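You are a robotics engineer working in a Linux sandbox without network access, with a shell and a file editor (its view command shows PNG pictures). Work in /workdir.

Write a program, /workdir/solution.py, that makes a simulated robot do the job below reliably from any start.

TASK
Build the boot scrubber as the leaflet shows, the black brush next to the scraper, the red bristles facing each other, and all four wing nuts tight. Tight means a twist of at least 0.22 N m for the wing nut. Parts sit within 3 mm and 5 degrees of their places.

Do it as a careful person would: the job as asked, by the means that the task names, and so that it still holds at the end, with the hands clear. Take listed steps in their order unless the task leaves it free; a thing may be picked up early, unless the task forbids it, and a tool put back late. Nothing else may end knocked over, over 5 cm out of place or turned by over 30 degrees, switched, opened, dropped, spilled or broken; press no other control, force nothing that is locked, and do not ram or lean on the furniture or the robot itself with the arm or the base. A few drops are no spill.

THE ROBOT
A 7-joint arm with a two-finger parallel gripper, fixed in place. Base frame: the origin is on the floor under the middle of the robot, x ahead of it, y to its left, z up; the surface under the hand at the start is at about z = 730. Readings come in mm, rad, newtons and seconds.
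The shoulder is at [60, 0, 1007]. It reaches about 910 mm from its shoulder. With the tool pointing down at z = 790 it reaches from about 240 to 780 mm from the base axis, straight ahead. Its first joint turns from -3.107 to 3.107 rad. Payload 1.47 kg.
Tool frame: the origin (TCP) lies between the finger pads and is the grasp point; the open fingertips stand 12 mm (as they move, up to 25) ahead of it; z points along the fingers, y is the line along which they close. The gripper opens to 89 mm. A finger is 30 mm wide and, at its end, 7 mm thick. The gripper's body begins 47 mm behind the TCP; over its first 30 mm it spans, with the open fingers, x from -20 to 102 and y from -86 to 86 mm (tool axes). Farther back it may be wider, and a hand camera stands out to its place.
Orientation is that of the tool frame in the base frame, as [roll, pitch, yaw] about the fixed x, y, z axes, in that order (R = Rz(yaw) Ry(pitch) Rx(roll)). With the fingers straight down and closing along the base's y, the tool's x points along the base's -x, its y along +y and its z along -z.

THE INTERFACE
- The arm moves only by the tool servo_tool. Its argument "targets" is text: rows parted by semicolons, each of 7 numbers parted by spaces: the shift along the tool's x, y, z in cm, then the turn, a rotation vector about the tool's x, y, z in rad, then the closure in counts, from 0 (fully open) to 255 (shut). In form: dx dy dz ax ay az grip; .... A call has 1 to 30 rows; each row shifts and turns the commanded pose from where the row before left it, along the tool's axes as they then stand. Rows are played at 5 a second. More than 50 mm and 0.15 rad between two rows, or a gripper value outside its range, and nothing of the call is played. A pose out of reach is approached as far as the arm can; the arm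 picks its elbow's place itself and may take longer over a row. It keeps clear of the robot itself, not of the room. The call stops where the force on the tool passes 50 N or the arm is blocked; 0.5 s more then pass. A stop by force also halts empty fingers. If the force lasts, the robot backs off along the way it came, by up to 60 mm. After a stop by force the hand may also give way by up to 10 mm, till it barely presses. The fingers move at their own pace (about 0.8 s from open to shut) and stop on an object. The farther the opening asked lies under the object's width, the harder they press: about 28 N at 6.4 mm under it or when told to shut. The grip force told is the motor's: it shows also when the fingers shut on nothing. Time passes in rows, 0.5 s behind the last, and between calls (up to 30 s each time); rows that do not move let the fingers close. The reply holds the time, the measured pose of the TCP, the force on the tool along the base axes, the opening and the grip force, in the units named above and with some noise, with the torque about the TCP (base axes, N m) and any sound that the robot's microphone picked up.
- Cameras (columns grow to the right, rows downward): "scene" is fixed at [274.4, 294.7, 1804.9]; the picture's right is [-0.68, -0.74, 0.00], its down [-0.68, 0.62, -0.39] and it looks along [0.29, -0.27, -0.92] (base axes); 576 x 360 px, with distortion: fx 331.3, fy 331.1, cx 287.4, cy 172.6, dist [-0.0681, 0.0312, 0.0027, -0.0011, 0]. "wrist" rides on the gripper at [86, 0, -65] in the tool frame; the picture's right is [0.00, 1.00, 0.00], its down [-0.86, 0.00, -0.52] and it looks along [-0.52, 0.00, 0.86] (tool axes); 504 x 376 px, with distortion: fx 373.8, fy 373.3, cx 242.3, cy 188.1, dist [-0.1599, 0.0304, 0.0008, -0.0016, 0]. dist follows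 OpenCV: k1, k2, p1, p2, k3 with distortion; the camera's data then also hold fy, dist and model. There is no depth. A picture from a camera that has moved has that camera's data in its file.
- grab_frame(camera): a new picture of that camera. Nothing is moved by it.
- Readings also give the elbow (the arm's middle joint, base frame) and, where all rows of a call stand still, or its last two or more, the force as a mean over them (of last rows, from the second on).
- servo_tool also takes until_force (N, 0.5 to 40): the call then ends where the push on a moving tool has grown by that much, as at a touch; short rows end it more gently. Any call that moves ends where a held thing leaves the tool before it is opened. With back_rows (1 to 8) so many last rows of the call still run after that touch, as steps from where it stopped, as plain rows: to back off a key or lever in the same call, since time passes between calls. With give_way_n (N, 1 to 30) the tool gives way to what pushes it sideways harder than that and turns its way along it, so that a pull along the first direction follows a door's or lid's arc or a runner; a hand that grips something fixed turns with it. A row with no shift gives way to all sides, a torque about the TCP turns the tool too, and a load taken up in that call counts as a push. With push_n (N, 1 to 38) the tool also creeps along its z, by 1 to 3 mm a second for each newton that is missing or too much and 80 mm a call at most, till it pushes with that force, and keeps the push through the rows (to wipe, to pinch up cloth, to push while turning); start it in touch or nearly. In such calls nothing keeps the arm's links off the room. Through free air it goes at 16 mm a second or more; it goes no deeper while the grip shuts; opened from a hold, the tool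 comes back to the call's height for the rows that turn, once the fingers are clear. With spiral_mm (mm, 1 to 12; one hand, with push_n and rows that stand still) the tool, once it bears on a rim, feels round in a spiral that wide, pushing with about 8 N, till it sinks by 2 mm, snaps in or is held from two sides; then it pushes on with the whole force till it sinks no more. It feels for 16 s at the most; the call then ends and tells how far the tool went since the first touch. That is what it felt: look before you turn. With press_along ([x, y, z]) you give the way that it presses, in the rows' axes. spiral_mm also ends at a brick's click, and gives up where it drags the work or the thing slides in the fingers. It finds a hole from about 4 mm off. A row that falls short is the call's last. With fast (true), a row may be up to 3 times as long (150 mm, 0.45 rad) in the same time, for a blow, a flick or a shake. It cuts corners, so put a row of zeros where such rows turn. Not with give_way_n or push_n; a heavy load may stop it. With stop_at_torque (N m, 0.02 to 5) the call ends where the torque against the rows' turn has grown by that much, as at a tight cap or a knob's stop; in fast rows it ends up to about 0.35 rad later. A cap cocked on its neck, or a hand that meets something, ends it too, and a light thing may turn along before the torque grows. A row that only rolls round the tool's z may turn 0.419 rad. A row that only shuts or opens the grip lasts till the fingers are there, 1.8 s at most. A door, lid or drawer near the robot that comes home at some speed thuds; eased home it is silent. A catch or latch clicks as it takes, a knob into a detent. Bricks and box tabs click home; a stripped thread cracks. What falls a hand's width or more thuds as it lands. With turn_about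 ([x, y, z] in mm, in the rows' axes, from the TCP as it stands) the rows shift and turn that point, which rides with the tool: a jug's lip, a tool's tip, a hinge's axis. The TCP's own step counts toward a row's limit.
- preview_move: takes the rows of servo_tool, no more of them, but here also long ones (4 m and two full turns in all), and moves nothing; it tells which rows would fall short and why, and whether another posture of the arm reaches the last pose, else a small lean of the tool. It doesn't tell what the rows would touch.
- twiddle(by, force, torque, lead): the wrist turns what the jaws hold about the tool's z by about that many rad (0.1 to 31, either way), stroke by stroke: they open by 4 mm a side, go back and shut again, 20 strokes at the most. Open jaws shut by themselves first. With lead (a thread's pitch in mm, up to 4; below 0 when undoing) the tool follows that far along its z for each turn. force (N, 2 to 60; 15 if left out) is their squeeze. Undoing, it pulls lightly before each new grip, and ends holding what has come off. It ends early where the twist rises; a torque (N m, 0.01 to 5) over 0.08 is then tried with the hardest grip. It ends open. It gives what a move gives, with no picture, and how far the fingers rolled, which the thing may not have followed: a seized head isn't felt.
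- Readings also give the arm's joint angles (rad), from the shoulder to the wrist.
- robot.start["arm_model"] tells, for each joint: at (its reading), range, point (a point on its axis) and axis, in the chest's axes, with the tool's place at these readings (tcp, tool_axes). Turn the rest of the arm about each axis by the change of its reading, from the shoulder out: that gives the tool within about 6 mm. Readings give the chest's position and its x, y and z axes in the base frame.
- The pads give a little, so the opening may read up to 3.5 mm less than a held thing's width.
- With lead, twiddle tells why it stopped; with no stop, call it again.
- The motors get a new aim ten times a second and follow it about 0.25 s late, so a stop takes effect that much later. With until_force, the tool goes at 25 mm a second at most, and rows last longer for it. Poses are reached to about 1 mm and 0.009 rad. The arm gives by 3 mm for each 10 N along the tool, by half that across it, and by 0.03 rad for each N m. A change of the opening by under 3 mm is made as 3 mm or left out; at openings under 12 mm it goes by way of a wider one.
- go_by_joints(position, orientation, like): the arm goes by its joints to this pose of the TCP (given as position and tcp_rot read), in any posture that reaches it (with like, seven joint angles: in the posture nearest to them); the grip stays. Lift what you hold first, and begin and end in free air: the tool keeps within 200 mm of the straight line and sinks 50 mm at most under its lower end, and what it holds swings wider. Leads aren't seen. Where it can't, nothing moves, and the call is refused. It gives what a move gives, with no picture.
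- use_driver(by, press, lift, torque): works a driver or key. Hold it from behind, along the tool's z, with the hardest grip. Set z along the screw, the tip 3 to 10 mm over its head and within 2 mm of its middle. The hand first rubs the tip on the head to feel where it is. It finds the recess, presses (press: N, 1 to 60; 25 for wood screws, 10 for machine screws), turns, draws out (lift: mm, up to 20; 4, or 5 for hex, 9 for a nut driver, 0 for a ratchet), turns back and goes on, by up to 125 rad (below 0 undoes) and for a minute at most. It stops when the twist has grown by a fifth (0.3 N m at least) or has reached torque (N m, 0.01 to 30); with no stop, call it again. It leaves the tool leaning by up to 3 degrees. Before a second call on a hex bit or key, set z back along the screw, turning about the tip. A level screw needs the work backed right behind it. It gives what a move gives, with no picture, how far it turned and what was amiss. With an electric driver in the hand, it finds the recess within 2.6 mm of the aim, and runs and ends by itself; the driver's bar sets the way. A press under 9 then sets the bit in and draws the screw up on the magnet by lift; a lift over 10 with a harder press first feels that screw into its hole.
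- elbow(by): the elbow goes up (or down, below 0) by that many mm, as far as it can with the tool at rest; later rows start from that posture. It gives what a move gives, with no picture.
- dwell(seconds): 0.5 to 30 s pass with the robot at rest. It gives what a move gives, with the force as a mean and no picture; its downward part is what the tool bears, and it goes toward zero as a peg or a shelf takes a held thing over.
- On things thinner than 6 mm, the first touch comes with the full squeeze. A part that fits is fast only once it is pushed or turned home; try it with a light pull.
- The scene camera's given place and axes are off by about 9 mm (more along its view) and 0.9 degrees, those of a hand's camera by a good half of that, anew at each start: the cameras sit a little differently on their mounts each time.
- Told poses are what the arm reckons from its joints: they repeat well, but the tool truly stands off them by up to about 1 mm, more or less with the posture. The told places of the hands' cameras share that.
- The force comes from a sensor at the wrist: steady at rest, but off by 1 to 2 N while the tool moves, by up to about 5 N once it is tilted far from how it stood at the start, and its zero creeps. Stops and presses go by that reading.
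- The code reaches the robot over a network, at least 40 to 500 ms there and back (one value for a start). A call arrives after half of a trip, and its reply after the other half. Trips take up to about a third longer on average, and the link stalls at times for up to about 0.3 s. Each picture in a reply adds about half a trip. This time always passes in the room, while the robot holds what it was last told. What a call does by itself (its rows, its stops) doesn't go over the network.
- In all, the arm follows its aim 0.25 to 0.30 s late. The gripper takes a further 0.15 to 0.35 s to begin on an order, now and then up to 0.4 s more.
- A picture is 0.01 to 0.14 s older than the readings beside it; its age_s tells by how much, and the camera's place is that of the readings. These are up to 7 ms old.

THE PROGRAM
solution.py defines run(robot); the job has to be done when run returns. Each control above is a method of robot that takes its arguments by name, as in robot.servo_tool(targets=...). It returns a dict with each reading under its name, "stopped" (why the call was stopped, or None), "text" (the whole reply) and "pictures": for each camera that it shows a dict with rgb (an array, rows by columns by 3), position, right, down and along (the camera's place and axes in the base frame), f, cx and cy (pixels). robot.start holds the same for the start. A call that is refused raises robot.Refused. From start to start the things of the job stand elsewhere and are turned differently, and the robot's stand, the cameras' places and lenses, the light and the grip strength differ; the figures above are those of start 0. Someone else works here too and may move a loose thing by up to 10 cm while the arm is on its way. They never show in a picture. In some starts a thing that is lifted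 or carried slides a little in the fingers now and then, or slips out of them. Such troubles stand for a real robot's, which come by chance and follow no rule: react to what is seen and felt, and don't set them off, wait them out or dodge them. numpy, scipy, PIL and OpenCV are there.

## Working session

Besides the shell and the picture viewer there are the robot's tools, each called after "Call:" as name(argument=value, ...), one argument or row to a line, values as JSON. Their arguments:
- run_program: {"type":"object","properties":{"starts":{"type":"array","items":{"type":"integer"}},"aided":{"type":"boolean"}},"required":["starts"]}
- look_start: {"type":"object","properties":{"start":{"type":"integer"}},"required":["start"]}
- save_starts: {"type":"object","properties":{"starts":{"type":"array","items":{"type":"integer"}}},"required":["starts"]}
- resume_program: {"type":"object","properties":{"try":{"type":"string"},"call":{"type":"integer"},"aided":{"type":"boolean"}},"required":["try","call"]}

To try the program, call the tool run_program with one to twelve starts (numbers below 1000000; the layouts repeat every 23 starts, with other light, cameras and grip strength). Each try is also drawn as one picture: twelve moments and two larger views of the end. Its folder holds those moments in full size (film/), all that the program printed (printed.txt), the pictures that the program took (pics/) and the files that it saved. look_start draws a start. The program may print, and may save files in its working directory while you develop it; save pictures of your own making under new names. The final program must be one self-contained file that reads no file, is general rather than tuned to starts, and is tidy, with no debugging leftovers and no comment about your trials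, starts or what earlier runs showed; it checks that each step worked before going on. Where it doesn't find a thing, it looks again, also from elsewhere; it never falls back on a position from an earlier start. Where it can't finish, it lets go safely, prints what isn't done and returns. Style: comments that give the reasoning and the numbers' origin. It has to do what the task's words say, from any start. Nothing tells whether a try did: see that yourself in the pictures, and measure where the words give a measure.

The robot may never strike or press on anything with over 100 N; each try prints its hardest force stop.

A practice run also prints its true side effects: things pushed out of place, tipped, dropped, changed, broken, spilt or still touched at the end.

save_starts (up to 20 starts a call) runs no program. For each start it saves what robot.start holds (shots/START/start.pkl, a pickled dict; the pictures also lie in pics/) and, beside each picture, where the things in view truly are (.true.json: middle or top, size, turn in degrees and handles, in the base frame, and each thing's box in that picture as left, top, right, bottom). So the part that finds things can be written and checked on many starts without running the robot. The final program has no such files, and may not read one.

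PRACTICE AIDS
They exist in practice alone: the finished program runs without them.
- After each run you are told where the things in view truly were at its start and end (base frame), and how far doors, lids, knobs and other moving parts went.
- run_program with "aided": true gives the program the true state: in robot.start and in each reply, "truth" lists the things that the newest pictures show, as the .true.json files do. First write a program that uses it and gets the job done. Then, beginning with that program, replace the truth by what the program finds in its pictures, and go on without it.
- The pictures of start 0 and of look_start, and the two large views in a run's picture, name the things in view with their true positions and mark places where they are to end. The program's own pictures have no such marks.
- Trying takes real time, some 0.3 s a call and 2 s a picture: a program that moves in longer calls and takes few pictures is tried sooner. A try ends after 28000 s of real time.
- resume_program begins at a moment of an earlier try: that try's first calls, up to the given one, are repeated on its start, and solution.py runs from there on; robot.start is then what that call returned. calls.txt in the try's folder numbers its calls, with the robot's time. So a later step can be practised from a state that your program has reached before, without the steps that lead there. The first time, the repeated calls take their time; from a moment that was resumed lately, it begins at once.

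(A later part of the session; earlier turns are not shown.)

```bash
cd /workdir/dev; cat p6_*.py
```

```text
# ----------------------------------------------------------------------------------------
# Choosing grasps. The hand always comes and goes from above, so a map of heights tells
# whether there is room for it.
# ----------------------------------------------------------------------------------------
RELEASE = 9.0    # mm by which the fingers open to let go
SPARE = 4.0    # mm of reach that a plan leaves for later corrections
WRIST_RADIUS = 55.0
FINGER_POINTS = [np.vstack([PADS[s].points[::2], BLADES[s].points[::2], KNUCKLES[s].points, skin(LINKS[s], 5), skin(ELBOWS[s], 5)])
                 for s in (0, 1)]
BODY_POINTS = np.vstack([skin(solid, 11) for solid in GRIPPER_BODY])
PAD_FACE = np.array([(x, 0, z) for x in np.linspace(-15, 15, 31) for z in np.linspace(-40, 0, 41)])


def finger_points(tool, opening):
    return np.vstack([carry(frame, points) for frame, points in zip(finger_frames(tool, opening), FINGER_POINTS)])


class Relief:
    CORNER, SHAPE = np.array([150.0, -850.0]), (950, 1700)    # one cell a millimetre

    def __init__(self, bodies, floor):
        self.heights, self.widened = np.full(self.SHAPE, floor, np.float32), {}
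        for solid, T in bodies:
            corners = carry(T, solid.corners)[:, :2] - self.CORNER
            low, high = (np.clip(c, 0, self.SHAPE).astype(int) for c in (corners.min(0), corners.max(0) + 2))
            cells = np.stack(np.meshgrid(np.arange(low[0], high[0]), np.arange(low[1], high[1]), indexing="ij"), -1)
            planes = solid.planes @ inverse(T)
            slope = np.where(abs(planes[:, 2]) < 1e-6, 1e-6, planes[:, 2])
            z = -((cells + self.CORNER) @ planes[:, :2].T + planes[:, 3]) / slope
            top, bottom = z[..., slope > 0].min(-1), z[..., slope < 0].max(-1)
            patch = self.heights[low[0]:high[0], low[1]:high[1]]
            np.maximum(patch, np.where(top > bottom, top, floor), out=patch)

    def under(self, points, margin):
        """The greatest height within `margin` mm of each point."""
        if margin not in self.widened:
            shape = cv2.MORPH_ELLIPSE if margin < 10 else cv2.MORPH_RECT
            self.widened[margin] = cv2.dilate(self.heights, cv2.getStructuringElement(shape, (2 * margin + 1,) * 2))
        i, j = np.clip(points[..., :2] - self.CORNER + 0.5, 0, np.array(self.SHAPE) - 1).astype(int).T
        return self.widened[margin][i, j].T

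    def room(self, points, margin):
        return (points[:, 2] - self.under(points, margin)).min()

    def hand_room(self, tool, opening):
        """How far the hand could sink before its fingers touch, or its body comes within 5 mm of anything."""
        return min(self.room(finger_points(tool, opening), 2), self.room(carry(tool, BODY_POINTS), 6) - 5)


# A way to hold a part: the tool's pose, the part's width there, and the opening to arrive with. With a
# `grounded` one the fingertips feel for the ground to get enough of the part. A `rough` one may shift the
# part as it closes, and is only good for laying it elsewhere.
Grasp = namedtuple("Grasp", "tool width opening cost grounded rough", defaults=(False, False))
# A grasp, and where the part is taken with it: its place in the scrubber, or a spot to be put down at.
Plan = namedtuple("Plan", "grasp goal final")
# A part that can't be gripped where it is gets pushed along the ground: the tool's first pose, its way from
# there, and the pose in which that should leave the part.
Shove = namedtuple("Shove", "tool way result")


def pinch(frame, yaw, tilt, width, low, high, roll=0, back=0):
    """The tool's pose that closes along the frame's y, with the pads centred on its heights from low to high."""
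    hand = turn(X, roll) @ pointing(yaw, tilt)
    faces = np.vstack([carry(hand, PAD_FACE + s * (width / 2 + 8) * Y) for s in (-1, 1)])
    bottom = faces[:, 2].min()
    x = faces[faces[:, 2] - bottom <= high - low, 0].mean()
    y = np.tan(np.radians(roll)) * (bottom + (high - low) / 2)
    return frame @ shift(-x, y, low - bottom) @ hand @ shift(back, 0, -fingertip(width))


def lean_of(part):
    """Degrees from standing as it is built in; a tube may stand on either end."""
    lean = degrees_between(part.T[:3, 2], Z)
    return min(lean, 180 - lean) if part.kind is TUBE else lean


def stood_up(part):
    """The pose of a part after it has righted itself."""
    axis = part.T[:3, 2]
    return pose(part.middle, rotation_of(swing(axis, Z * np.sign(axis[2]))) @ part.T[:3, :3]) @ pose(-part.kind.middle)


def level_frame(point, across):
    return pose(point) @ turn(Z, np.degrees(np.arctan2(-across[0], across[1])))


def grasps_of_long_part(part, ground):
    # Middle and width across, the heights for the fingertips, the highest that the pads can press on, and
    # the farthest grip from the middle.
    y, width, lows, high, farthest = {
        BROWN: (0, 40, (6, 11.5), 20, 54), BLACK: (0, 40, (6, 11.5), 20, 54), SCRAPER: (0, 4, (25, 32), 44, 18),
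        SIDE: (13.5, 57, (12, 18), 31, 72), STRIP: (0, 28, (-3,), 3, 55)}[part.kind]
    grounded = part.kind is STRIP and part.T[2, 3] - ground < 5
    offsets = range(-farthest, farthest + 1, 11 if part.kind is STRIP else 18)
    for offset, yaw, tilt in itertools.product(offsets, (0, 180), range(-30, 31, 5)):
        frame, cost = part.T @ shift(offset, y), abs(tilt) + 0.4 * abs(offset) + 0.8 * max(0, abs(offset) - 36)
        for room, extra in ((18, 0), (10, 15)):
            if abs(tilt) <= (5 if part.kind is STRIP else 30):
                for low in lows:
                    yield Grasp(pinch(frame, yaw, tilt, width, 0 if grounded else low, high), width, width + room,
                                cost + extra + 5 * (low - lows[0]), grounded)
            if part.kind is STRIP and abs(tilt) <= 5 and not grounded:
                # Beside a built-in side brush there is only room for a hand that leans away from it.
                for roll in (-11, -8, -5, 5, 8, 11):
                    low = -3 - 0.45 * abs(roll) - 0.2 * abs(tilt)
                    yield Grasp(pinch(frame, yaw, tilt, width, low, 3 - low, roll), width, width + room,
                                cost + extra + 4 * abs(roll) + 2 * abs(tilt))
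        if part.kind in (BROWN, BLACK) and lean_of(part) < 5 and tilt % 10 == 0 and abs(offset) <= 36:
            # Beyond the reach of an upright hand, it leans sideways and takes the brush by its edges.
            for roll in (-32, -26, -20, -14, -8, 8, 14, 20, 26, 32):
                yield Grasp(pinch(frame, yaw, tilt, 44, 2.5, 30, roll), 44, 70, 100 + cost + 2 * abs(roll), rough=True)


def grasps_of_tube(part, ground):
    if lean_of(part) < 45:
        frame = part.T if part.T[2, 2] > 0 else part.T @ TUBE.twins[1]
        for yaw, tilt, room in itertools.product(range(0, 360, 15), (0, 10, 20), (18, 10)):
            yield Grasp(pinch(frame @ turn(Z, yaw - heading(frame)), 0, tilt, 20, 20, 36), 20, 20 + room, tilt + 18 - room)
    else:
        axis = part.T[:3, 2]
        for way, tilt, room in itertools.product((-1, 1), (-25, -20, -15, 0, 20), (18, 10)):
            # The end towards the camera will be its top, and is held so that the fingers stay off the ground then.
            frame = level_frame(part.middle + 5 * way * axis, np.cross(Z, way * axis))
            yield Grasp(pinch(frame, 0, tilt, 20, -8, 2), 20, 20 + room, abs(tilt + 22) + 18 - room)
    yield from rough_grasps(part, ground)


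def grasps_of_nut(part, ground):
    if lean_of(part) < 25:
        # Flat on both wings, just above the boss.
        for yaw, tilt in itertools.product((0, 180), (0, 3, -3, 6, -6, 9, -9)):
            yield Grasp(pinch(part.T, yaw, tilt, 3, 11.5, 20), 3, 18, 2 * abs(tilt))
    tips = carry(part.T, WING_TIPS)
    span = tips[1] - tips[0]
    if abs(span[2]) < 22 and lean_of(part) > 25:
        # From wing tip to wing tip. One of them lies on the ground, so the pads' whole edge has to.
        width, depth = np.hypot(*span[:2]) + 1, tips[:, 2].min() - tips[:, 2].mean() - 5
        for yaw, skew, back, room in itertools.product((0, 180), (0, -10, 10), (9, 0, -9), (12, 7)):
            frame = level_frame(tips.mean(0), span) @ turn(Z, skew)
            yield Grasp(pinch(frame, yaw, 0, width, depth, 5, back=back), width, width + room,
                        30 + 2 * abs(skew) + 12 - room + (9 - back) / 2, grounded=True)
    yield from rough_grasps(part, ground)


def rough_grasps(part, ground):
    """Any level pinch that gets a small part out of a tight place."""
    points = carry(part.T, part.kind.filling + part.kind.middle)
    flattest = part.T[:3, 2] if abs(part.T[2, 2]) < 0.7 else part.T[:3, 0]
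    bottom, top = max(points[:, 2].min(), ground) + 1.5, points[:, 2].max()
    for yaw, skew in itertools.product((0, 90, 180, 270), (0, -15, 15, -30, 30)):
        frame = level_frame(part.middle * (1, 1, 0), flattest) @ turn(Z, yaw + skew)
        x, y, z = carry(inverse(frame), points).T
        for back, low in itertools.product((0, -8, 8, -13, 13), np.arange(bottom, top - 5, 3.5)[:5]):
            beside, pressed = y[(abs(x - back) < 17) & (z > low - 2)], y[(abs(x - back) < 13) & (z > low + 2.5)]
            if len(pressed) > 0.2 * len(points) and np.ptp(pressed) > np.ptp(beside) - 3:
                width, middle = np.ptp(pressed) + 1, (pressed.min() + pressed.max()) / 2
                tool = frame @ shift(back, middle, low + fingertip(width)) @ pointing(0)
                yield Grasp(tool, width, width + 12, 100 + abs(skew) + abs(back) + 3 * (low - bottom), rough=True)


class Planner:
    # How far a part may be let go above its seat: the rest of its way is guided.
    DROP = {BROWN: 5.5, BLACK: 5.5, SCRAPER: 3, TUBE: 16, SIDE: 6, STRIP: 9, NUT: 2}

    def __init__(self, scene, kinematics, part, tool, failed=()):
        """`tool` is where the hand is now, and `failed` are its poses in the grasps that came to nothing."""
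        self.scene, self.kinematics, self.part, self.tool, self.failed = scene, kinematics, part, tool, failed
        self.floor = scene.board[2, 3] + TABLE_TOP
        self.bodies = (scene.standing(but=part) + [(solid, scene.base) for solid in BASE_FLATS]
                       + [(solid, scene.board) for solid in BOARD_FLATS])
        self.others, self.everything = Relief(self.bodies, self.floor), Relief(self.bodies + part.bodies, self.floor)

    def reachable(self, tool, spare=SPARE):
        """Whether the arm can take a pose, and rise from it: the last joint turns on the way, and may run out."""
        kinematics = self.kinematics
        joints = kinematics.solve(tool, spare=spare)
        if joints is None or self.others.room(kinematics.forward(joints)[1][5:], 45) < WRIST_RADIUS:
            return False
        above = kinematics.drawn_in(shift(z=max(40, self.scene.base[2, 3] + 160 - tool[2, 3])) @ tool)
        return kinematics.solve(above, joints, spare / 2) is not None

    def grasps(self, rough):
        """The ways in which the hand can get at the part, cheapest first."""
        part, found = self.part, []
        source = {TUBE: grasps_of_tube, NUT: grasps_of_nut}.get(part.kind, grasps_of_long_part)
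        for grasp in source(part, self.scene.ground(part.middle)):
            if grasp.rough and not rough and part.kind.small:
                break
            if grasp.rough != rough or self.kinematics.stretch(grasp.tool) > STRETCH - SPARE:
                continue
            room = min(self.everything.hand_room(grasp.tool, grasp.opening), self.others.hand_room(grasp.tool, grasp.width))
            if grasp.grounded and -6.5 < room < 1:
                grasp = grasp._replace(tool=shift(z=-room) @ grasp.tool)
                if not self.gets_enough(grasp):
                    continue
            elif room < 1:
                continue
            else:
                grasp = grasp._replace(grounded=False)
            narrow = self.everything.room(finger_points(grasp.tool, grasp.opening), 5) < -2
            failures = sum(np.linalg.norm(step_between(T, grasp.tool) / (8, 8, 8, 0.15, 0.15, 0.15)) < 1 for T in self.failed)
            if failures < 2:
                found.append(grasp._replace(cost=grasp.cost + 25 * narrow + 20 * failures))
        found.sort(key=lambda grasp: grasp.cost + self.detour(grasp.tool))
        return list(itertools.islice((grasp for grasp in found if self.reachable(grasp.tool)), 40))

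    def detour(self, tool):
        """Keeps the choice from flitting between grasps that are about as good as each other."""
        angle = np.degrees(np.linalg.norm(step_between(self.tool, tool)[3:]))
        return min(angle, 12) + angle / 30

    def gets_enough(self, grasp):
        """Whether the pads of a grounded grasp reach down to the edges that they are to press on."""
        edges = WING_TIPS if self.part.kind is NUT else [(0, y, 0.8) for y in (-14, 14)]
        return carry(inverse(grasp.tool) @ self.part.T, edges)[:, 2].max() < fingertip(grasp.width) + 0.7

    def drop(self, tool, width):
        """How far above its seat a part has to be let go for the hand to have room."""
        return max(0, -min(self.others.hand_room(tool, width), self.others.hand_room(tool, width + RELEASE)))

    def can_build_in(self, held, width, goal, spare=SPARE):
        tool = goal @ inverse(held)
        if degrees_between(tool[:3, 2], -Z) > 35 or self.kinematics.stretch(tool) > STRETCH - spare:
            return False
        hover = shift(z=self.scene.base[2, 3] + ENTRY[self.part.kind] + 15 - goal[2, 3]) @ tool
        return (self.drop(tool, width) <= self.DROP[self.part.kind] + (SPARE - spare) / 2
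                and self.reachable(tool, spare) and self.reachable(hover, spare))

    def ways_in(self, held, width, seats):
        """The poses at its seats which the part can be given when it is held so, handiest first."""
        kind = self.part.kind
        spins = [turn(Z, angle) for angle in range(0, 360, 15)] if kind.small else [AS_IS]
        goals = [seat @ spin @ twin for seat in seats for spin in spins for twin in kind.twins[:1 if kind is NUT else 2]]
        goals.sort(key=lambda goal: self.awkwardness(goal @ inverse(held)) + np.linalg.norm(goal[:3, 3] - self.part.middle) / 4)
        return (goal for goal in goals if self.can_build_in(held, width, goal))

    def awkwardness(self, tool):
        """Degrees by which the camera is turned from pointing away from the robot."""
        return degrees_between(tool[:3, 0] * (1, 1, 0), (tool[:3, 3] - self.kinematics.shoulder) * (1, 1, 0))

    def free_spots(self):
        """A few level places with room all round, near the robot and within the board's width."""
        spots = carry(self.scene.board, [(x, y, 0) for x in range(-300, -120, 15) for y in range(-300, 301, 20)])
        spots[:, 2] = self.scene.ground(spots)
        reach = 40 if self.part.kind.small else int(self.part.kind.radius) + 12
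        level = self.others.under(spots, reach) < spots[:, 2] + 1
        level &= np.all([self.scene.ground(spots + 0.8 * reach * way) == spots[:, 2] for way in COMPASS], 0)
        for kind in filter(self.scene.missing, self.scene.last_seen):    # what is lost from sight may still lie there
            level &= np.linalg.norm(spots - self.scene.last_seen[kind], axis=1) > reach + kind.radius
        handy, chosen = self.part.middle * (0, 0.7, 0) + 480 * X, []
        for spot in sorted(spots[level], key=lambda spot: np.linalg.norm((spot - handy)[:2])):
            if all(np.linalg.norm(spot - other) > 15 + 10 * len(chosen) for other in chosen):    # ever farther apart
                chosen.append(spot)
        return chosen

    def unhandiness(self, goal, held, lean):
        """Degrees by which a way of putting the part down is off the one that suits the next grasp best."""
        if self.part.kind.small and lean > 45:    # the camera has to be on the side of its top for standing it up
            return self.awkwardness(goal @ turn(Y, -90))
        # A side brush only goes in one way round, so it is laid crosswise, to be taken from either end.
        return abs(self.awkwardness(goal @ inverse(held)) - 90 * (self.part.kind is SIDE))

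    def ways_down(self, held, width, spots, leans):
        """Poses on the spots in which the held part can be put down, leaning by one of the given angles."""
        kind, current = self.part.kind, self.part.T
        up = -Z if kind is TUBE and (held[0, 2] < 0 if lean_of(self.part) > 45 else current[2, 2] < 0) else Z
        righting = swing(current[:3, :3] @ up, Z)
        if lean_of(self.part) > 150:    # on its head: over about the line of closing, so that the camera rises
            righting = np.linalg.norm(righting) * (current @ inverse(held))[:3, 1]
        for lean, spot in itertools.product(leans, spots):
            if abs(lean - lean_of(self.part)) < 1 and np.linalg.norm((spot - self.part.middle)[:2]) < 45:
                continue    # that would change nothing
            rotation = pose(rotation=rotation_of(righting - unit(righting) * np.radians(lean)) @ current[:3, :3])
            goals = []
            for yaw in range(0, 360, 20):
                goal = turn(Z, yaw) @ rotation
                corners = carry(goal, kind.corners)
                goals.append(pose(spot - (*carry(goal, kind.middle)[:2], corners[:, 2].min())) @ goal)
            for goal in sorted(goals, key=lambda goal: self.unhandiness(goal, held, lean)):
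                tool = goal @ inverse(held)
                if tool[2, 0] < -0.7:    # the camera would be under the fingers
                    return
                if self.drop(tool, width) < 1.5 and self.reachable(tool):
                    yield goal

    def leans(self, rough):
        """The leans to put the part down at: the first ones leave it standing, the last only lay it elsewhere."""
        lean = lean_of(self.part)
        if not self.part.kind.small or lean < 25:
            return [(0,), (lean,)]
        if lean > 150:
            return [(lean - 60, lean - 45, lean - 30)]
        if rough or self.part.kind is TUBE:
            return [(0, 5), (lean,)][rough:]
        # A nut stands up by itself from 45 degrees. From the tops of its wings, at 120, it goes by way of its side.
        return [(15, 20, 25), (30, 35), (min(lean, 90),)]

    def slid(self, contact, way):
        """The part's pose after a point of it has been pushed along a way, or None if that way is not free."""
        part, kind, ground = self.part, self.part.kind, self.scene.ground
        inner = np.vstack([solid.points for solid in kind.solids])
        inner -= 3 * np.sign(inner - kind.middle)
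        floors = ground(carry(part.T, [kind.middle] if kind.small else kind.corners))
        T, contact = part.T, carry(inverse(part.T), contact)
        for _ in range(10):    # the friction under it acts at about half its radius; the fingers don't slide on it
            middle = carry(T, kind.middle)
            lever = np.cross(Z, carry(T, contact) - middle) / (kind.radius / 2)
            drift = np.linalg.solve(np.eye(3) + np.outer(lever, lever), way / 10)
            T = pose(middle + drift, rotation_of(Z * (lever @ drift) / (kind.radius / 2))) @ pose(-middle) @ T
            if self.others.under(carry(T, inner), 0).max() > floors.max() + 1:
                return None
        if ground(carry(T, kind.corners)).min() < floors.min():    # it would fall off the board
            return None
        return T if kind.small else self.scene.settled(kind, T, np.zeros(2))

    def pushing(self, contact, way):
        """The tool's pose behind a point of the part, from which the tips of the shut fingers can push it along a way."""
        ahead, heights = unit(way), carry(self.part.T, self.part.kind.corners)[:, 2]
        # The fingertips lead: fingers that leaned over the part would tip it up.
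        for tilt, (half, sense) in itertools.product(range(0, 46, 5), ((0, 1), (180, -1))):
            hand = pointing(np.degrees(np.arctan2(ahead[1], ahead[0])) + half, sense * tilt)
            tips = carry(hand, [(x, 0, fingertip(0)) for x in (-15, 15)])
            hand = pose(contact * (1, 1, 0) - tips[np.argmax(tips @ ahead)] * (1, 1, 0) - tips[:, 2].min() * Z) @ hand
            for height in np.arange(heights.min() + 2, heights.max() - np.ptp(tips[:, 2]) - 4, 3):
                tools = (pose(height * Z - ahead * back) @ hand for back in range(0, 45, 3))
                tool = next((T for T in tools if self.everything.hand_room(T, 0) > 1), None)
                if tool is not None:
                    path = [pose(ahead * s) @ tool for s in np.linspace(-4, np.linalg.norm(way) + 5, 10)]
                    if all(self.others.hand_room(T, 0) > 1 for T in path) and self.reachable(path[0]) and self.reachable(path[-1]):
                        return path[0]
        return None

    def shove(self):
        """The shortest shove that leaves the part where the hand can get at it. Pushed near an end, a long part swivels."""
        part, kind = self.part, self.part.kind
        start, everything = part.T, self.everything
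        if kind.small:
            pushes = [(part.middle, turn(Z, yaw)[:3, 0]) for yaw in range(0, 360, 45)]
        else:
            (_, low, _), (end, high, _) = kind.corners.min(0), kind.corners.max(0)
            pushes = [(carry(start, (x, y, kind.middle[2])), turn(Z, heading(start) + yaw)[:3, 0])
                      for x in (end - 16, 16 - end, 0) for y, yaw in ((low, 90), (high, -90))]
        for distance, (contact, ahead) in itertools.product((30, 45, 60, 80), pushes):
            result = self.slid(contact, distance * ahead)
            if result is None:
                continue
            part.T = result
            self.everything = Relief(self.bodies + part.bodies, self.floor)
            handy = any(grasp.cost < 45 for grasp in self.grasps(rough=False))
            part.T, self.everything = start, everything
            tool = self.pushing(contact, distance * ahead) if handy else None
            if tool is not None:
                return Shove(tool, (distance + 9) * ahead, result)
        return None

    def plan(self, seats):
        """Straight into a seat if that can be done, else by way of a free spot, else a shove; None if nothing helps."""
        grasps = self.grasps(rough=False)
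        for grasp in grasps if lean_of(self.part) < 25 else []:
            for goal in self.ways_in(inverse(grasp.tool) @ self.part.T, grasp.width, seats):
                return Plan(grasp, goal, True)
        spots = self.free_spots()
        for rough in (False, True):
            grasps = self.grasps(rough) if rough else grasps
            for leans, grasp in itertools.product(self.leans(rough), grasps[:8]):
                for goal in self.ways_down(inverse(grasp.tool) @ self.part.T, grasp.width, spots, leans):
                    return Plan(grasp, goal, False)
        return None if self.part.kind is SCRAPER else self.shove()
```

```bash
cd /workdir/dev; sed -n 1,320p p7_*.py
```

```text
# ----------------------------------------------------------------------------------------
# The job
# ----------------------------------------------------------------------------------------
PITCH = 1.25    # M8
TIGHT = 0.36    # N m: well over the 0.22 asked for, whatever the sensor's noise of about 0.02
# A nut is turned like a key: the fingers stand 13 mm apart round its wings, clear of the 8 mm stud, so the
# wings have 0.35 rad of play each way. Opened to 47 mm the fingers pass round the wings' 39.
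KEY_SLOT, KEY_PLAY, KEY_FREE = 13.0, 0.35, 47.0
# The fingertips' height over a nut's foot: for turning it, and for pinching its wings above the stud's end.
KEY_HEIGHT, PINCH_HEIGHT = 12.5, STUD_TOP - NUT_SEAT + 1.6
# The leaflet's steps: the kind of part, and its seats in the base's frame.
STEPS = [
    (BROWN, [shift(x) @ turn(Z, 90) for x in POCKETS_X[:0:-1]]),
    (BLACK, [shift(POCKETS_X[0]) @ turn(Z, 90)]),
    (SCRAPER, [shift(SLOT_X) @ turn(Z, 90)]),
    (TUBE, [shift(x, y) for x, y in STUDS]),
    (SIDE, [shift(12, y, BRUSH_SEAT) @ turn(Z, 180 if y > 0 else 0) for y in STUDS_Y]),
    (STRIP, [shift(12, y, STRIP_SEAT) for y in STUDS_Y]),
    (NUT, [shift(x, y, THREAD_START) for x, y in STUDS]),
]
# The height of each long part in its middle, where it is pressed home.
TOPS = {BROWN: 38.0, BLACK: 38.0, SCRAPER: 44.0, SIDE: 34.0, STRIP: 3.0}
# A hole takes its stud from about 1 mm off, and the arm is true to about as much; so these aims are tried in turn.
AIMS = [(0, 0), (-1.2, 0), (1.2, 0), (0, -1.2), (0, 1.2), (-1.2, -1.2), (1.2, 1.2), (-1.2, 1.2), (1.2, -1.2), (-2.4, 0), (2.4, 0)]
HAND_CORNERS = np.vstack([solid.corners for solid in GRIPPER_BODY] + [box((-15, 15), (-52, 52), (0, 24)).corners])


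class Hand:
    """Moving about over the kit, and looking at it."""

    def __init__(self, robot):
        self.arm = Arm(robot)
        self.kinematics = self.arm.kinematics
        # Over the tallest thing, a nut on its stud (101 mm), with 12 mm to spare.
        self.safe_height = ROUGH_PLATE_HEIGHT + 113
        # What is in the fingers, its pose in the tool frame, its width there, and the pose it was taken from.
        self.part = self.held = self.width = self.origin = None

    def lowest(self, tool):
        points = HAND_CORNERS if self.part is None else np.vstack([HAND_CORNERS, carry(self.held, self.part.kind.corners)])
        return carry(tool, points)[:, 2].min()

    def raised(self, tool, height):
        """The pose from which all of the hand and its load is above `height`, drawn in as far as the reach needs."""
        return self.kinematics.drawn_in(shift(z=max(0, height - self.lowest(tool))) @ tool)

    def rise(self, height=None):
        goal = self.raised(self.arm.target, height or self.safe_height)
        if goal[2, 3] > self.arm.target[2, 3] + 1:
            self.arm.move(goal)

    def way_is_clear(self, first, last):
        for joints in np.linspace(first, last, 16):
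            tool, points, _ = self.kinematics.forward(joints)
            if min(self.lowest(tool), points[5:, 2].min() - WRIST_RADIUS) < self.safe_height - 6:
                return False
        return True

    def cross_to(self, goal):
        """Up, and over everything to above the goal."""
        arm, solve = self.arm, self.kinematics.solve
        posture = solve(goal)
        for extra in (0, 20, 45, 80, 130) if posture is not None else ():
            start, end = (self.raised(T, self.safe_height + extra) for T in (arm.target, goal))
            first, last = solve(start, arm.joints), solve(end, posture)
            first = arm.joints if first is None else first
            if last is None or not self.way_is_clear(first, last):
                continue
            self.rise(self.safe_height + extra)
            if abs(last - first).max() < 0.3 and not arm.adrift:
                return arm.move(end)
            # A long swing that is refused may still be made in parts.
            if arm.swing_to(end, last) or all(arm.swing_to(self.kinematics.forward(joints)[0], joints)
                                              for joints in np.linspace(first, last, 4)[1:]):
                return
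            arm.adrift = False
        raise Trouble("no clear way was found")

    def picture(self):
        view = self.arm.picture()
        if self.part is not None:
            view.load = [(solid, view.tool @ self.held) for solid in self.part.kind.solids]
        return view

    def bearing(self, point):
        return np.degrees(np.arctan2(point[1], point[0] - self.kinematics.shoulder[0]))

    def look_at(self, point, distance, turned=0, tilts=(25, 31, 15, 40, 5)):
        """A picture with the point in its middle; `turned` is the camera's bearing, from pointing away from the robot."""
        for more, aside, tilt in itertools.product((0, 30, 60), (turned, turned / 2, 0, 35, -35), tilts):
            tool = pointing(self.bearing(point) + aside, tilt)
            tool = placed(tool, point - carry(tool @ self.arm.mount, (distance + more) * Z))
            if self.lowest(tool) > self.safe_height - 4 and self.kinematics.solve(tool) is not None:
                self.cross_to(tool)
                return self.picture()
        return None

    def look_round(self, point, distance, bearings, opening=FULLY_OPEN, **options):
        self.arm.set_opening(opening if self.part is None else 0)
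        views = [view for view in (self.look_at(point, distance, turned, **options) for turned in bearings) if view]
        if not views:
            raise Trouble("the camera cannot be brought there")
        return views


class Job(Hand):
    def __init__(self, robot):
        super().__init__(robot)
        LOG['arm'] = self.arm  #DEV
        self.scene, self.base_in_doubt = None, False
        self.intended, self.failed = [], []    # the tool's pose in the grasp that is under way, and in those that went wrong

    # -- Finding the base and the parts --

    def find_base(self):
        arm = self.arm
        # The arm may be in any posture, so it first brings its elbow up, well over everything.
        ready = shift(480, 0, self.safe_height + 140) @ pointing(0)
        self.rise(self.safe_height + 80)
        arm.swing_to(ready, self.kinematics.solve(ready))
        for x, y in ((640, 0), (640, 220), (640, -220), (480, 0), (480, 250), (480, -250)):
            views = self.look_round(np.array([x, y, ROUGH_PLATE_HEIGHT]), 370, (0,), tilts=(31, 20, 40))
            arm.balance = colour_balance(views[0])
            views[0].set_balance(arm.balance)
            for base in plates_in(views[0])[:2]:
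                # From several sides and with several openings, so that camera and base can be told apart.
                for turned, opening in ((100, 40), (-100, FULLY_OPEN), (-30, 15)):
                    views += self.look_round(base[:3, 3], 290, (turned,), opening, tilts=(10, 20, 31))
                arm.mount, base = calibrate(views, base)
                value, _ = contrast([PLATE_OUTLINE], base, views, [finger_bodies(v.tool, v.opening) for v in views])
                log('base', base[:3, 3], heading(base), value, 'mount', six(step_between(STATED_MOUNT, arm.mount)))  #DEV
                if value > 0.65:
                    self.scene, self.safe_height = Scene(base), base[2, 3] + 113
                    pickle.dump((arm.mount, arm.balance, base), open('calibration.pkl', 'wb'))  #DEV
                    return views
        raise Trouble("the base was not found")

    def check_base(self):
        """After a bump, see where the base is. True if it has moved."""
        before = self.scene.base
        if self.base_in_doubt:
            self.scene.follow_base(self.look_round(self.scene.base[:3, 3], 330, (0, 80, -80)))
            log('   base checked', self.scene.base_rating[0], six(self.scene.base_rating[1]))  #DEV
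            self.base_in_doubt = False
        return self.scene.base is not before

    def take_in(self, views, least=CONVINCING):
        self.scene.forget_what_has_gone(views)
        known = list(self.scene.parts)  #DEV
        self.scene.search(views, least)
        for p in self.scene.parts:  #DEV
            if p not in known: log('   found', desc(p), p.value, true_of(p, views[-1]))  #DEV
        note(views[-1], self.scene.parts)  #DEV

    def look_over(self, x, y, distance=340, turned=0):
        """A picture of a place given in the board's frame."""
        self.arm.set_opening(FULLY_OPEN)
        return self.look_at(carry(self.scene.board, (x, y, BOARD_TOP)), distance, turned, tilts=(31, 40, 20, 10, 0))

    def survey(self, earlier):
        views = [self.look_over(x, y) for x, y in ((50, 280), (-170, 280), (-170, -280), (50, -280))]
        self.take_in(earlier + [view for view in views if view])

    def search_for(self, kind):
        """Look round where it was last seen, then all over the table, and again from other sides."""
        grid = [(x, y) for y in (-280, 0, 280, 430, -430) for x in (50, -150, -300)]
        last = self.scene.last_seen.get(kind)
        if last is not None:
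            last = carry(inverse(self.scene.board), last)[:2]
            grid = [last] + sorted(grid, key=lambda spot: np.linalg.norm(spot - last))
        earlier = []
        for turned, least in ((0, CONVINCING), (70, 0.6), (-70, STILL_THERE)):
            for x, y in grid:
                view = self.look_over(x, y, 300, turned)
                if view:
                    earlier = earlier[-1:] + [view]
                    self.take_in(earlier, least)
                if self.scene.loose(kind):
                    return
        raise GiveUp(f"no loose {kind.name} was found")

    # -- Taking a part --

    def close_in(self, part, seats):
        """Bring the open fingers over a part, look at it from there, and return the plan that still holds."""
        arm, scene, views = self.arm, self.scene, []
        if part.kind.small or part.tries > 1:
            views = self.look_round(part.middle, 245, ((0,), (60, -60), (-100, 0), (100, 0))[(part.tries - 1) % 4])
        elif part.kind in (BROWN, BLACK):    # from straight above only one ragged end shows, so first look broadside
            views = self.look_round(part.middle, 245, ((heading(part.T) - self.bearing(part.middle)) % 180 - 90,))
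        for _ in range(5):
            if views:
                if not scene.confirm(part, views[-2:]):
                    log('   not confirmed', views[-1].n, desc(part), part.value, true_of(part, views[-1])); note(views[-1], [part])  #DEV
                    scene.forget(part)
                    self.take_in(views[-1:])
                    raise Trouble("it is not where it was")
                log('   seen', views[-1].n, desc(part), part.value, true_of(part, views[-1]))  #DEV
                self.take_in(views[-1:])
            plan = Planner(scene, self.kinematics, part, arm.target, self.failed).plan(seats)
            if plan is None:
                raise Trouble("the hand cannot get at it")
            if isinstance(plan, Shove):
                if len(views) > 1:
                    return plan
                views += self.look_round(part.middle, 245, (60,))
                continue
            grasp = plan.grasp
            self.intended = [grasp.tool]
            above = self.raised(grasp.tool, carry(part.T, part.kind.corners)[:, 2].max() + 15)
            arm.set_opening(grasp.opening)
            off = step_between(arm.target, above)
            if views and np.linalg.norm(off[:3]) < 15 and np.linalg.norm(off[3:]) < 0.4:
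                if np.linalg.norm(off * (1, 1, 0, 30, 30, 30)) > 3:
                    arm.move(above)
                log('   plan', 'final' if plan.final else 'stage', attitude(grasp.tool), 'w', grasp.width, grasp.opening, 'cost', grasp.cost, 'grounded' * grasp.grounded, 'rough' * grasp.rough, '->', plan.goal[:3, 3], attitude(plan.goal @ inverse(part.T) @ grasp.tool))  #DEV
                return plan
            self.cross_to(above)
            arm.move(above)
            views.append(self.picture())
        raise Trouble("its pose would not settle")

    def descend(self, tool, opening):
        arm = self.arm
        if abs(arm.opening - opening) > 3:
            arm.grip(opening)
        if arm.feel(tool, 6, 5) and arm.tool[2, 3] > tool[2, 3] + 3:
            raise Trouble("the fingers met something")

    def push(self, part, shove):
        arm = self.arm
        log('   shove', attitude(shove.tool), shove.tool[:3, 3], shove.way)  #DEV
        arm.set_opening(0)
        self.cross_to(shove.tool)
        arm.move(self.raised(shove.tool, carry(part.T, part.kind.corners)[:, 2].max() + 15))
        self.descend(shove.tool, 0)
        arm.feel(pose(shove.way) @ shove.tool, 7, 2.5)
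        log('     pushed', (arm.tool - shove.tool)[:3, 3], arm.force, arm.stopped)  #DEV
        part.T = shove.result
        arm.move(pose(-8 * unit(shove.way)) @ arm.target)
        self.rise()

    def take(self, part, grasp):
        arm = self.arm
        self.descend(shift(z=5 if grasp.grounded else 0) @ grasp.tool, grasp.opening)
        if grasp.grounded:
            arm.feel(shift(z=-5) @ grasp.tool, 3)
        arm.grip(0)
        log('   grip', arm.opening, 'off', six(step_between(grasp.tool, arm.tool))[:3], 'f', arm.force)  #DEV
        if arm.opening < 1.5 or abs(arm.opening - grasp.width) > (20 if grasp.rough else 2 if grasp.width < 5 else 3.5):
            raise Trouble(f"the fingers closed to {arm.opening:.0f} mm")
        # Closing centres the part between the pads; in the other two directions it stays where it was.
        held = inverse(grasp.tool) @ part.T
        held[:3, 3] -= step_between(grasp.tool, arm.tool)[:3] * (1, 0, 1)
        if part.kind in (BROWN, BLACK):    # pads that lean on a brush roll it about half way square to themselves
            middle = pose(carry(held, part.kind.middle))
            held = middle @ pose(rotation=rotation_of(swing(held[:3, 1], Y * np.sign(held[1, 1])) / 2)) @ inverse(middle) @ held
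        self.part, self.held, self.width, self.origin = part, held, arm.opening, part.T

    def has_turned(self):
        """Whether the held part has gone into the fingers another way, so that they have closed further."""
        return self.arm.opening < self.width - min(4, self.width / 2)

    def measure_in_hand(self, view):
        """Follow a slide of the held part; False if the picture leaves its pose in doubt."""
        if self.arm.opening < 1.5:
            raise Trouble("it has slipped out")
        held = None if self.has_turned() else pose_in_hand(self.part.kind, self.held, view)
        log_hand(self, view, held)  #DEV
        if held is not None:
            self.held = held
        return held is not None

    def let_go(self):
        self.part.T = self.arm.tool @ self.held
        self.arm.grip(self.arm.opening + RELEASE)
        self.part = None

    # -- Putting it down, or building it in --

    def put_down(self, goal):
        arm, part = self.arm, self.part
        self.cross_to(goal @ inverse(self.held))
        leeway = 22 if self.measure_in_hand(self.picture()) else 22 + part.kind.radius / 2    # it may hang lower than it did
        tool = goal @ inverse(self.held)
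        arm.move(self.raised(shift(z=leeway) @ tool, 0))
        if not arm.feel(shift(z=4) @ tool, 4, 4):
            arm.feel(shift(z=-8) @ tool, 3)
        log('   put down dz', arm.tool[2, 3] - tool[2, 3], arm.stopped is not None)  #DEV
        self.let_go()
        self.rise()
        if part.kind.small and lean_of(part) < 45:
            part.T = (self.scene.resting_poses(part.kind, stood_up(part)) + [part.T])[0]

    def enter(self, seated, way):
        """Lower the part from over its seat till it is guided. `seated` is the tool's pose at the end, `way` mm under that."""
        arm, kind = self.arm, self.part.kind
        mouth = shift(z=way) @ seated

        def is_in():    # told by the reading: far out, the arm gives by a millimetre a newton before a touch ends a move
            return arm.tool[2, 3] < mouth[2, 3] - 3.5

        if arm.feel(shift(z=3) @ mouth, 5, 5):
            log('   too high', arm.tool[2, 3] - mouth[2, 3], 'f', arm.force)  #DEV
            return False
        arm.feel(shift(z=-6.5) @ mouth, 3)
        if is_in():
            return True
        log('   touch at', arm.tool[2, 3] - mouth[2, 3], 'f', arm.force, 't', arm.torque * 100)  #DEV
        if kind in (SIDE, STRIP):    # pressed on one stud, these would pivot in the fingers
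            return False
        # A graze on the edge gives way to a firmer push, or to a steady one; a true miss is felt out in a spiral.
        arm.feel(shift(z=-9) @ mouth, 7)
        log('   firmer', arm.tool[2, 3] - mouth[2, 3], 'f', arm.force, 'stopped' * bool(arm.stopped))  #DEV
        for search in ({}, {"spiral_mm": 4}):
            if not is_in():
                self.base_in_doubt |= bool(search)
                arm.rows([STILL] * 6, push_n=8, press_along=(arm.tool[:3, :3].T @ -Z).round(4).tolist(), **search)
                log('   spiral to' if search else '   pushed to', (arm.tool - seated)[:3, 3], 'way', way, arm.stopped)  #DEV
        # Far off its aim, a small part has only slid down beside the stud.
```

```bash
cd /workdir/dev; sed -n 321,620p p7_*.py; cat harness.py
```

```text
        return is_in() and np.linalg.norm((arm.tool - seated)[:2, 3]) < (4.8 if kind.small else 8)

    def pass_shoulder(self, height):
        """Feel the part past the studs' shoulders, which it meets with the tool at this height."""
        arm = self.arm
        level = placed(arm.target, (*arm.target[:2, 3], height))
        # A firm push on one shoulder would pivot a side brush in the fingers and wedge it, so the touch is light.
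        for aim in 0.6 * np.array(AIMS):    # it passes from about 0.6 mm off
            arm.feel(shift(*aim, 4) @ level, 6, 4)
            arm.feel(shift(*aim, -5) @ level, 3)
            log('   shoulder', aim, arm.tool[2, 3] - height, 'f', arm.force, 't', arm.torque * 100, 'stopped' * bool(arm.stopped))  #DEV
            if arm.tool[2, 3] < height - 3.5:
                return

    def build_in(self, goal):
        """Lower the held part into a seat, and return its pose there."""
        arm, scene, kind, as_taken = self.arm, self.scene, self.part.kind, self.held
        seat, way = inverse(scene.base) @ goal, scene.base[2, 3] + ENTRY[kind] - carry(goal, kind.corners)[:, 2].min()
        aims = iter(AIMS)
        for count in range(len(AIMS) if kind in (SIDE, STRIP) else 5):
            if self.check_base():
                aims = iter(AIMS)
            goal, planner = scene.base @ seat, Planner(scene, self.kinematics, self.part, arm.target)
            self.cross_to(shift(z=way) @ goal @ inverse(self.held))
            view = self.picture()
            in_doubt = not self.measure_in_hand(view) and (count > 3 or self.has_turned())
            if in_doubt or not planner.can_build_in(self.held, self.width, goal, spare=0):
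                break
            if count == 0 and scene.base_has_moved(view):
                log('   base has moved')  #DEV
                self.base_in_doubt = True
                continue
            seated = shift(*next(aims)) @ goal @ inverse(self.held)
            arm.move(shift(z=way + 15) @ seated)
            if self.enter(seated, way):
                if kind in (TUBE, SIDE):
                    self.pass_shoulder(seated[2, 3] + way - STUD_TOP + SHOULDER)
                # A slide in the fingers is not always seen rightly, so the hand feels on as far as it would have without.
                depth = min(T[2, 3] + planner.drop(T, self.width) for T in (seated, goal @ inverse(as_taken)))
                if arm.tool[2, 3] > depth + 2:
                    arm.feel(shift(z=depth + 1 - arm.target[2, 3]) @ arm.target, 14, 4)
                log('   lowered', (arm.tool - seated)[:3, 3], 'drop', depth - seated[2, 3], 'f', arm.force, 'stopped' * bool(arm.stopped))  #DEV
                return goal
        self.base_in_doubt = True
        raise Trouble("it would not go in")

    def press_on(self, point, top, force):
        """Press with shut fingers from the height `top` down to a point; returns how far above it they were stopped."""
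        arm = self.arm
        self.rise(top + 14)
        tool = arm.target
        tip = np.r_[carry(tool, fingertip(0) * Z)[:2], finger_points(tool, 0)[:, 2].min()]
        tool = self.raised(pose(point - tip) @ tool, 0)
        arm.rows([0] + arm.steps_to(shift(z=top - point[2] + 10) @ tool, 30))
        if arm.opening > 3:
            raise Trouble("the fingers closed on something")
        arm.feel(shift(z=-12) @ tool, force, 2.5)
        return arm.tool[2, 3] - tool[2, 3]

    def is_seated(self, part, goal):
        """Whether a part that was let go sits in its place: a long one is pressed home and felt, a tube is looked at."""
        kind = part.kind
        if kind is TUBE:
            self.rise()
            for turned in (0, 70, -70):
                view = self.look_at(carry(goal, kind.middle), 230, turned) if turned else self.picture()
                blockers = view and self.scene.blockers(kind, goal, [view], part)
                T = view and fit(kind.features, goal, [view], blockers, FLAT / (8, 8, 1, 1, 1, 8), pose(goal[:3, 3]), (2, 0.6))
                log('   seated?', view and (view.n, contrast(kind.features, T, [view], blockers), (T - goal)[:3, 3]))  #DEV
                if view and contrast(kind.features, T, [view], blockers)[0] > 0.4 and np.linalg.norm((T - goal)[:3, 3]) < 3:
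                    return True
            return False
        # A part on two studs may have wedged askew, high on them; a firm press on its higher end frees it.
        top = max(carry(T, kind.corners)[:, 2].max() for T in (part.T, goal))
        for along in (0, 40, -40, 0) if kind in (SIDE, STRIP) else (0,):
            excess = self.press_on(carry(goal, (along, 0, TOPS[kind])), top, 18 if along else 10)
            log('   pressed', along, excess, 'f', self.arm.force)  #DEV
            if excess < -2:
                return False
            if along == 0 and excess < 2:
                return True
        return False

    # -- Turning the nuts --

    def key_pose(self, tool, nut, height):
        """The pose nearest to `tool` with the fingertips so high on a nut, as upright over it as the reach allows."""
        tips = nut.T[:3, 3] + height * Z
        away = unit((tips - self.kinematics.shoulder) * (1, 1, 0))
        for lean in np.radians(np.arange(0, 12, 0.5)):
            rotation = rotation_of(swing(tool[:3, 2], unit(away * np.tan(lean) - Z))) @ tool[:3, :3]
            key = pose(tips, rotation) @ shift(z=-fingertip(KEY_SLOT))
            if self.kinematics.stretch(key) < STRETCH - 2:
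                break
        return key

    def steps_to_key(self, nut, height):
        return self.arm.steps_to(self.key_pose(self.arm.target, nut, height), 5, eased=False)

    def tighten(self, nut, idle_force, idle_torque):
        """Pinch the wings and turn on in small steps. True once the twist, measured at rest, is enough."""
        arm = self.arm

        def twist():
            return (idle_torque - arm.torque) @ arm.tool[:3, 2]

        # Fingers that pinch the stud instead would feel its friction as a twist, so they are set higher then.
        for higher in (0, 1, 2):
            arm.rows([KEY_SLOT] * bool(higher) + self.steps_to_key(nut, PINCH_HEIGHT + higher) + [0, STILL])
            log('     pinch', higher, arm.joints[6], twist(), 'w', arm.opening, arm.squeeze)  #DEV
            if arm.opening < 6 or twist() >= TIGHT:
                break
        else:
            return False
        while twist() < TIGHT and arm.opening > 1.5 and arm.joints[6] < 2.85:
            arm.rows(rolling(0.12 if twist() < 0.22 else 0.06) + [STILL] * 2)
            log('     twist', arm.joints[6], twist(), 'w', arm.opening, arm.squeeze, 'f', arm.force)  #DEV
            if np.linalg.norm((arm.force - idle_force)[:2]) > 9:    # it has only one wing, and would drag the base
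                return False
        return twist() >= TIGHT and arm.opening > 1.5

    def turn_nut(self, nut, snug):
        """With the open fingers round a nut, turn it down in half turns till it is snug, and then tight."""
        arm, idle = self.arm, (self.arm.force, self.arm.torque)
        seat = self.scene.base[2, 3] + NUT_SEAT
        # The thread is 5.6 turns long. Each stroke ends at 1.6 rad of the last joint, which leaves 1.2 to tighten with.
        for _ in range(17):
            if snug:
                if nut.T[2, 3] < seat + 4:    # the count of turns is rough
                    nut.T[2, 3] = seat
                nut.tight = self.tighten(nut, *idle)
                if nut.tight or arm.opening < 1.5:
                    break
            back = rolling(-np.pi - KEY_PLAY) if arm.joints[6] > 1.0 else []
            arm.rows([KEY_FREE if back else KEY_SLOT] + self.steps_to_key(nut, KEY_HEIGHT) + back + [KEY_SLOT])
            start = arm.joints[6]
            snug = not arm.rows(rolling(1.6 - start), stop_at_torque=0.1)
            log('     stroke', start, arm.joints[6], 'z', nut.T[2, 3] - seat, 'f', arm.force, 'tz', arm.torque[2] * 100, 'w', arm.opening, 'stopped' * snug)  #DEV
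            nut.T[2, 3] = max(seat, nut.T[2, 3] - PITCH * max(0, arm.joints[6] - start - KEY_PLAY) / (2 * np.pi))
            if snug:
                arm.rows(rolling(-0.25))    # the fingers come square to the wings
        log('   tight' if nut.tight else '   NOT TIGHT', 'z', nut.T[2, 3] - seat)  #DEV
        nut.T = placed(turn(Z, heading(arm.tool)), nut.T[:3, 3])
        nut.run_down = nut.tight
        arm.grip(KEY_FREE)
        if not nut.tight:
            self.base_in_doubt = True
            raise Trouble("the nut did not get tight")

    def revisit(self, nut):
        """Look at a nut on its stud, and go on turning it from where it is."""
        arm, scene = self.arm, self.scene
        self.check_base()
        views = []
        for turned in (0, 80, -80):
            views += self.look_round(nut.middle, 215, (turned,))
            if scene.follow_nut(nut, views):
                break
        else:
            scene.forget(nut)
            raise Trouble("the nut is not on its stud")
        log('   nut seen', views[-1].n, desc(nut), nut.value, 'z', nut.T[2, 3] - scene.base[2, 3] - NUT_SEAT, true_of(nut, views[-1]))  #DEV
        snug = nut.run_down or nut.T[2, 3] < scene.base[2, 3] + NUT_SEAT + 4
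        if snug:
            nut.T[2, 3] = scene.base[2, 3] + NUT_SEAT
        keys = [self.key_pose(pointing(heading(nut.T) + half), nut, PINCH_HEIGHT if snug else KEY_HEIGHT) for half in (0, 180)]
        key = min(keys, key=lambda T: abs((heading(T) - self.bearing(T[:3, 3]) + 150) % 360 - 180))
        arm.set_opening(KEY_FREE)
        self.cross_to(key)
        self.descend(key, KEY_FREE)
        self.turn_nut(nut, snug)

    # -- The steps in their order --

    def attempt(self, kind, seats):
        """One go at bringing a part nearer to being built in."""
        scene = self.scene
        if scene.slack_nuts():
            return self.revisit(scene.slack_nuts()[0])
        self.check_base()
        seats = self.empty(kind, seats)
        if not scene.loose(kind):
            self.search_for(kind)
        # What stands goes first, and what is near the robot before what lies behind it.
        part = min(scene.loose(kind), key=lambda p: (p.tries, lean_of(p) > 35, np.linalg.norm(p.middle[:2])))
        log('fetch', desc(part), 'call', LOG['call'])  #DEV
        part.tries += 1
        plan = self.close_in(part, seats)
        if isinstance(plan, Shove):
            return self.push(part, plan)
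        self.take(part, plan.grasp)
        if not plan.final:
            self.put_down(plan.goal)
            part.tries = 0
            return
        goal = self.build_in(plan.goal)
        self.let_go()
        if kind is not NUT and not self.is_seated(part, goal):
            self.base_in_doubt = True
            raise Trouble("it does not sit in its place")
        part.T, part.built_in = goal, True
        if kind is NUT:
            self.turn_nut(part, snug=False)

    def empty(self, kind, seats):
        filled = [part.middle for part in self.scene.parts if part.kind is kind and part.built_in]
        seats = [self.scene.base @ seat for seat in seats]
        return [seat for seat in seats if all(np.linalg.norm((carry(seat, kind.middle) - middle)[:2]) > 20 for middle in filled)]

    def lay_aside(self):
        """Put the held part down on a free spot, or else back. The scraper only stands where it came from."""
        part = self.part
        self.rise()
        part.T = self.arm.tool @ self.held
        planner = Planner(self.scene, self.kinematics, part, self.arm.target)
        spots = [] if part.kind is SCRAPER else planner.free_spots()
        goals = (goal for leans in planner.leans(False) for goal in planner.ways_down(self.held, self.width, spots, leans))
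        self.put_down(next(goals, self.origin))

    def recover(self):
        """Free the hand after a step has gone wrong."""
        arm = self.arm
        for _ in range(3):
            try:
                if self.part is not None:
                    arm.grip(0)
                    if arm.opening > 1.5:
                        return self.lay_aside()
                    self.part.T = arm.tool @ self.held
                    self.scene.forget(self.part)
                    self.part = None
                if arm.closure == 255:
                    arm.grip(arm.opening + RELEASE)
                return self.rise()
            except Trouble as trouble:
                log('TROUBLE in recover', trouble)  #DEV
                arm.rows(arm.steps_to(shift(z=15) @ arm.target, 10))
        if self.part is not None:
            arm.feel(shift(z=-200) @ arm.target, 4, 4)
            self.let_go()

    def persist(self, is_done, action, tries, failure):
        """Repeat an action, clearing up after each mishap, till its aim is reached."""
        for _ in range(tries):
            if is_done():
                return
            if self.scene: checkpoint(self)  #DEV
            self.intended = []
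            try:
                action()
            except Trouble as trouble:
                log('TROUBLE', trouble)  #DEV
                self.failed += self.intended
                self.recover()
        if not is_done():
            raise GiveUp(failure)

    def carry_out(self, kind, seats):
        self.persist(lambda: not self.empty(kind, seats) and not self.scene.slack_nuts(), lambda: self.attempt(kind, seats),
                     7 * len(seats) + 5, f"a {kind.name} could not be built in")

    def build(self):
        self.persist(lambda: self.scene, lambda: self.survey(self.find_base()), 3, "the base was not found")
        for kind, seats in STEPS:
            self.carry_out(kind, seats)
        # Each nut is tried once more: its neighbour may have drawn the strip down since.
        for part in self.scene.parts:
            part.tight = False
        self.carry_out(*STEPS[-1])


def run(robot):
    robot = Spy(robot)  #DEV
    job = Job(robot)
    restore(job)  #DEV
    try:
        job.build()
        print("The boot scrubber is built, and its four wing nuts are tight.")
    except Exception as reason:    # whatever went wrong, what is held has to be put down
        log(traceback.format_exc())  #DEV
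        built = [part.kind for part in job.scene.parts if part.built_in and (part.tight or part.kind is not NUT)] if job.scene else []
        left = [f"{kind.count - built.count(kind)} x {kind.name}" for kind, _ in STEPS if built.count(kind) < kind.count]
        print(f"Not finished: {reason}. Not built in: {', '.join(left) or 'nothing'}.")
    finally:  #DEV
        log('end', time.time() - LOG['t0'])  #DEV
    job.recover()
    job.arm.rows(job.arm.steps_to(job.raised(job.arm.target, job.safe_height + 60), 45))

# ---- development harness ----
import pickle, time, traceback
np.set_printoptions(precision=1, suppress=True, linewidth=200)
LOG = {'n': 0, 'f': None, 'arm': None, 't0': time.time()}
def log(*a):
    if LOG['f'] is None: LOG['f'] = open('log.txt', 'w')
    arm = LOG['arm']
    print('%6.1f' % (arm.clock if arm else 0), *[round(float(x), 2) if isinstance(x, (float, np.floating)) else x for x in a], file=LOG['f'], flush=True)
def keep(view):
    LOG['n'] += 1; view.n = LOG['n']
    pickle.dump(dict(picture=LOG['pic'], opening=view.opening, mount=view.mount, balance=LOG['arm'].balance if LOG['arm'] else np.ones(3), truth=LOG['truth']), open('v%03d.pkl' % LOG['n'], 'wb'))
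    view.truth = LOG['truth']
def note(view, parts, held=False):
    pickle.dump([(p.kind.name, p.T, held) for p in parts], open('n%03d.pkl' % view.n, 'wb'))
def desc(p):
    t = np.degrees(np.arccos(np.clip(p.T[2, 2], -1, 1)))
    return f"{p.kind.name} {p.middle.round(1)} yaw {heading(p.T):.0f} tilt {t:.0f} xz {np.degrees(np.arcsin(np.clip(p.T[2, 0], -1, 1))):.0f}"
def true_of(p, view):
    L = [t for t in (view.truth or []) if p.kind.name in t['name']]
    if not L: return ''
    t = min(L, key=lambda t: np.linalg.norm(t['centre'] - p.middle))
    return f"| true {t['centre']} yaw {t['yaw']} tilt {t['tilt']}"
def six(step): return np.r_[step[:3], np.degrees(step[3:])].round(1)
class Spy:
    def __init__(s, robot):
        s.robot = robot; s.start = robot.start; s.Refused = robot.Refused; s.n = 0
        if STATE:
            s.n = STATE['call']; LOG['call'] = s.n
        LOG['start'] = {k: v for k, v in s.start.items() if k not in ('pictures', 'truth')}; LOG['last'] = LOG['start']
    def __getattr__(s, name):
        def call(**k):
            r = getattr(s.robot, name)(**k)
            s.n += 1; LOG['call'] = s.n
            if name == 'grab_frame': LOG['pic'] = r['pictures'][k['camera']]; LOG['truth'] = r.get('truth')
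            else:
                LOG['last'] = {a: r[a] for a in ('position', 'tcp_rot', 'joint angles', 'grip_width', 'wrist_force', 'wrist_torque', 'gripper_force', 'stopped', 'clock')}
                extra = [l for l in r['text'].split('\n') if l.split(':')[0] in ('sound', 'heard', 'the tool went since the first touch') or 'thud' in l or 'crack' in l]
                with open('trace.txt', 'a') as f:
                    print(s.n, r['clock'], name, k['targets'].count(';') + 1 if 'targets' in k else '', {a: b for a, b in k.items() if a not in ('targets', 'like', 'position', 'orientation')}, r['position'], 'f', r['wrist_force'], 't', r['wrist_torque'], 'w', r['grip_width'], r['gripper_force'], 'q', np.round(r['joint angles'], 2).tolist(), (r['stopped'] or '')[:70], extra, file=f)
                if extra and 'touch' not in extra[0]: log('SOUND', extra)
            return r
        return call
def attitude(T): return 'yaw %.0f tilt %.0f roll %.0f' % (heading(T), np.degrees(np.arcsin(T[2, 0])), np.degrees(np.arcsin(T[2, 1])))
STATE = None
def checkpoint(job):
    a, S = job.arm, job.scene
    pickle.dump(dict(call=LOG['call'], n=LOG['n'], start=LOG['start'], last=LOG['last'], base=S.base, board=S.board, safe=job.safe_height,
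                     parts=[dict(p.__dict__, kind=p.kind.name) for p in S.parts], arm={k: getattr(a, k) for k in ('mount', 'balance', 'offsets', 'closure', 'aim')}), open('s%03d.pkl' % LOG['call'], 'wb'))
def restore(job):
    if not STATE: return
    job.arm.__dict__.update(STATE['arm']); job.scene = Scene(STATE['base']); job.scene.board = STATE.get('board', STATE['base']); job.safe_height = STATE['safe']; LOG['n'] = STATE['n']
    for d in STATE['parts']:
        p = Part(None, None); p.__dict__.update(d); p.kind = next(k for k in KINDS if k.name == d['kind']); job.scene.parts.append(p)
    pickle.dump((job.arm.mount, job.arm.balance, job.scene.base), open('calibration.pkl', 'wb'))
def log_hand(job, view, held):
    H = job.held if held is None else held; p = Part(job.part.kind, view.tool @ H); note(view, [p], True)
    d = six(np.r_[(H - job.held)[:3, 3], vector_of(H[:3, :3] @ job.held[:3, :3].T)])
    log('   in hand', view.n, 'DOUBT' * (held is None), d[[0, 2, 4]], np.array(getattr(view, 'rating', ())).round(2).tolist(), 'w', job.arm.opening, desc(p), true_of(p, view))
```

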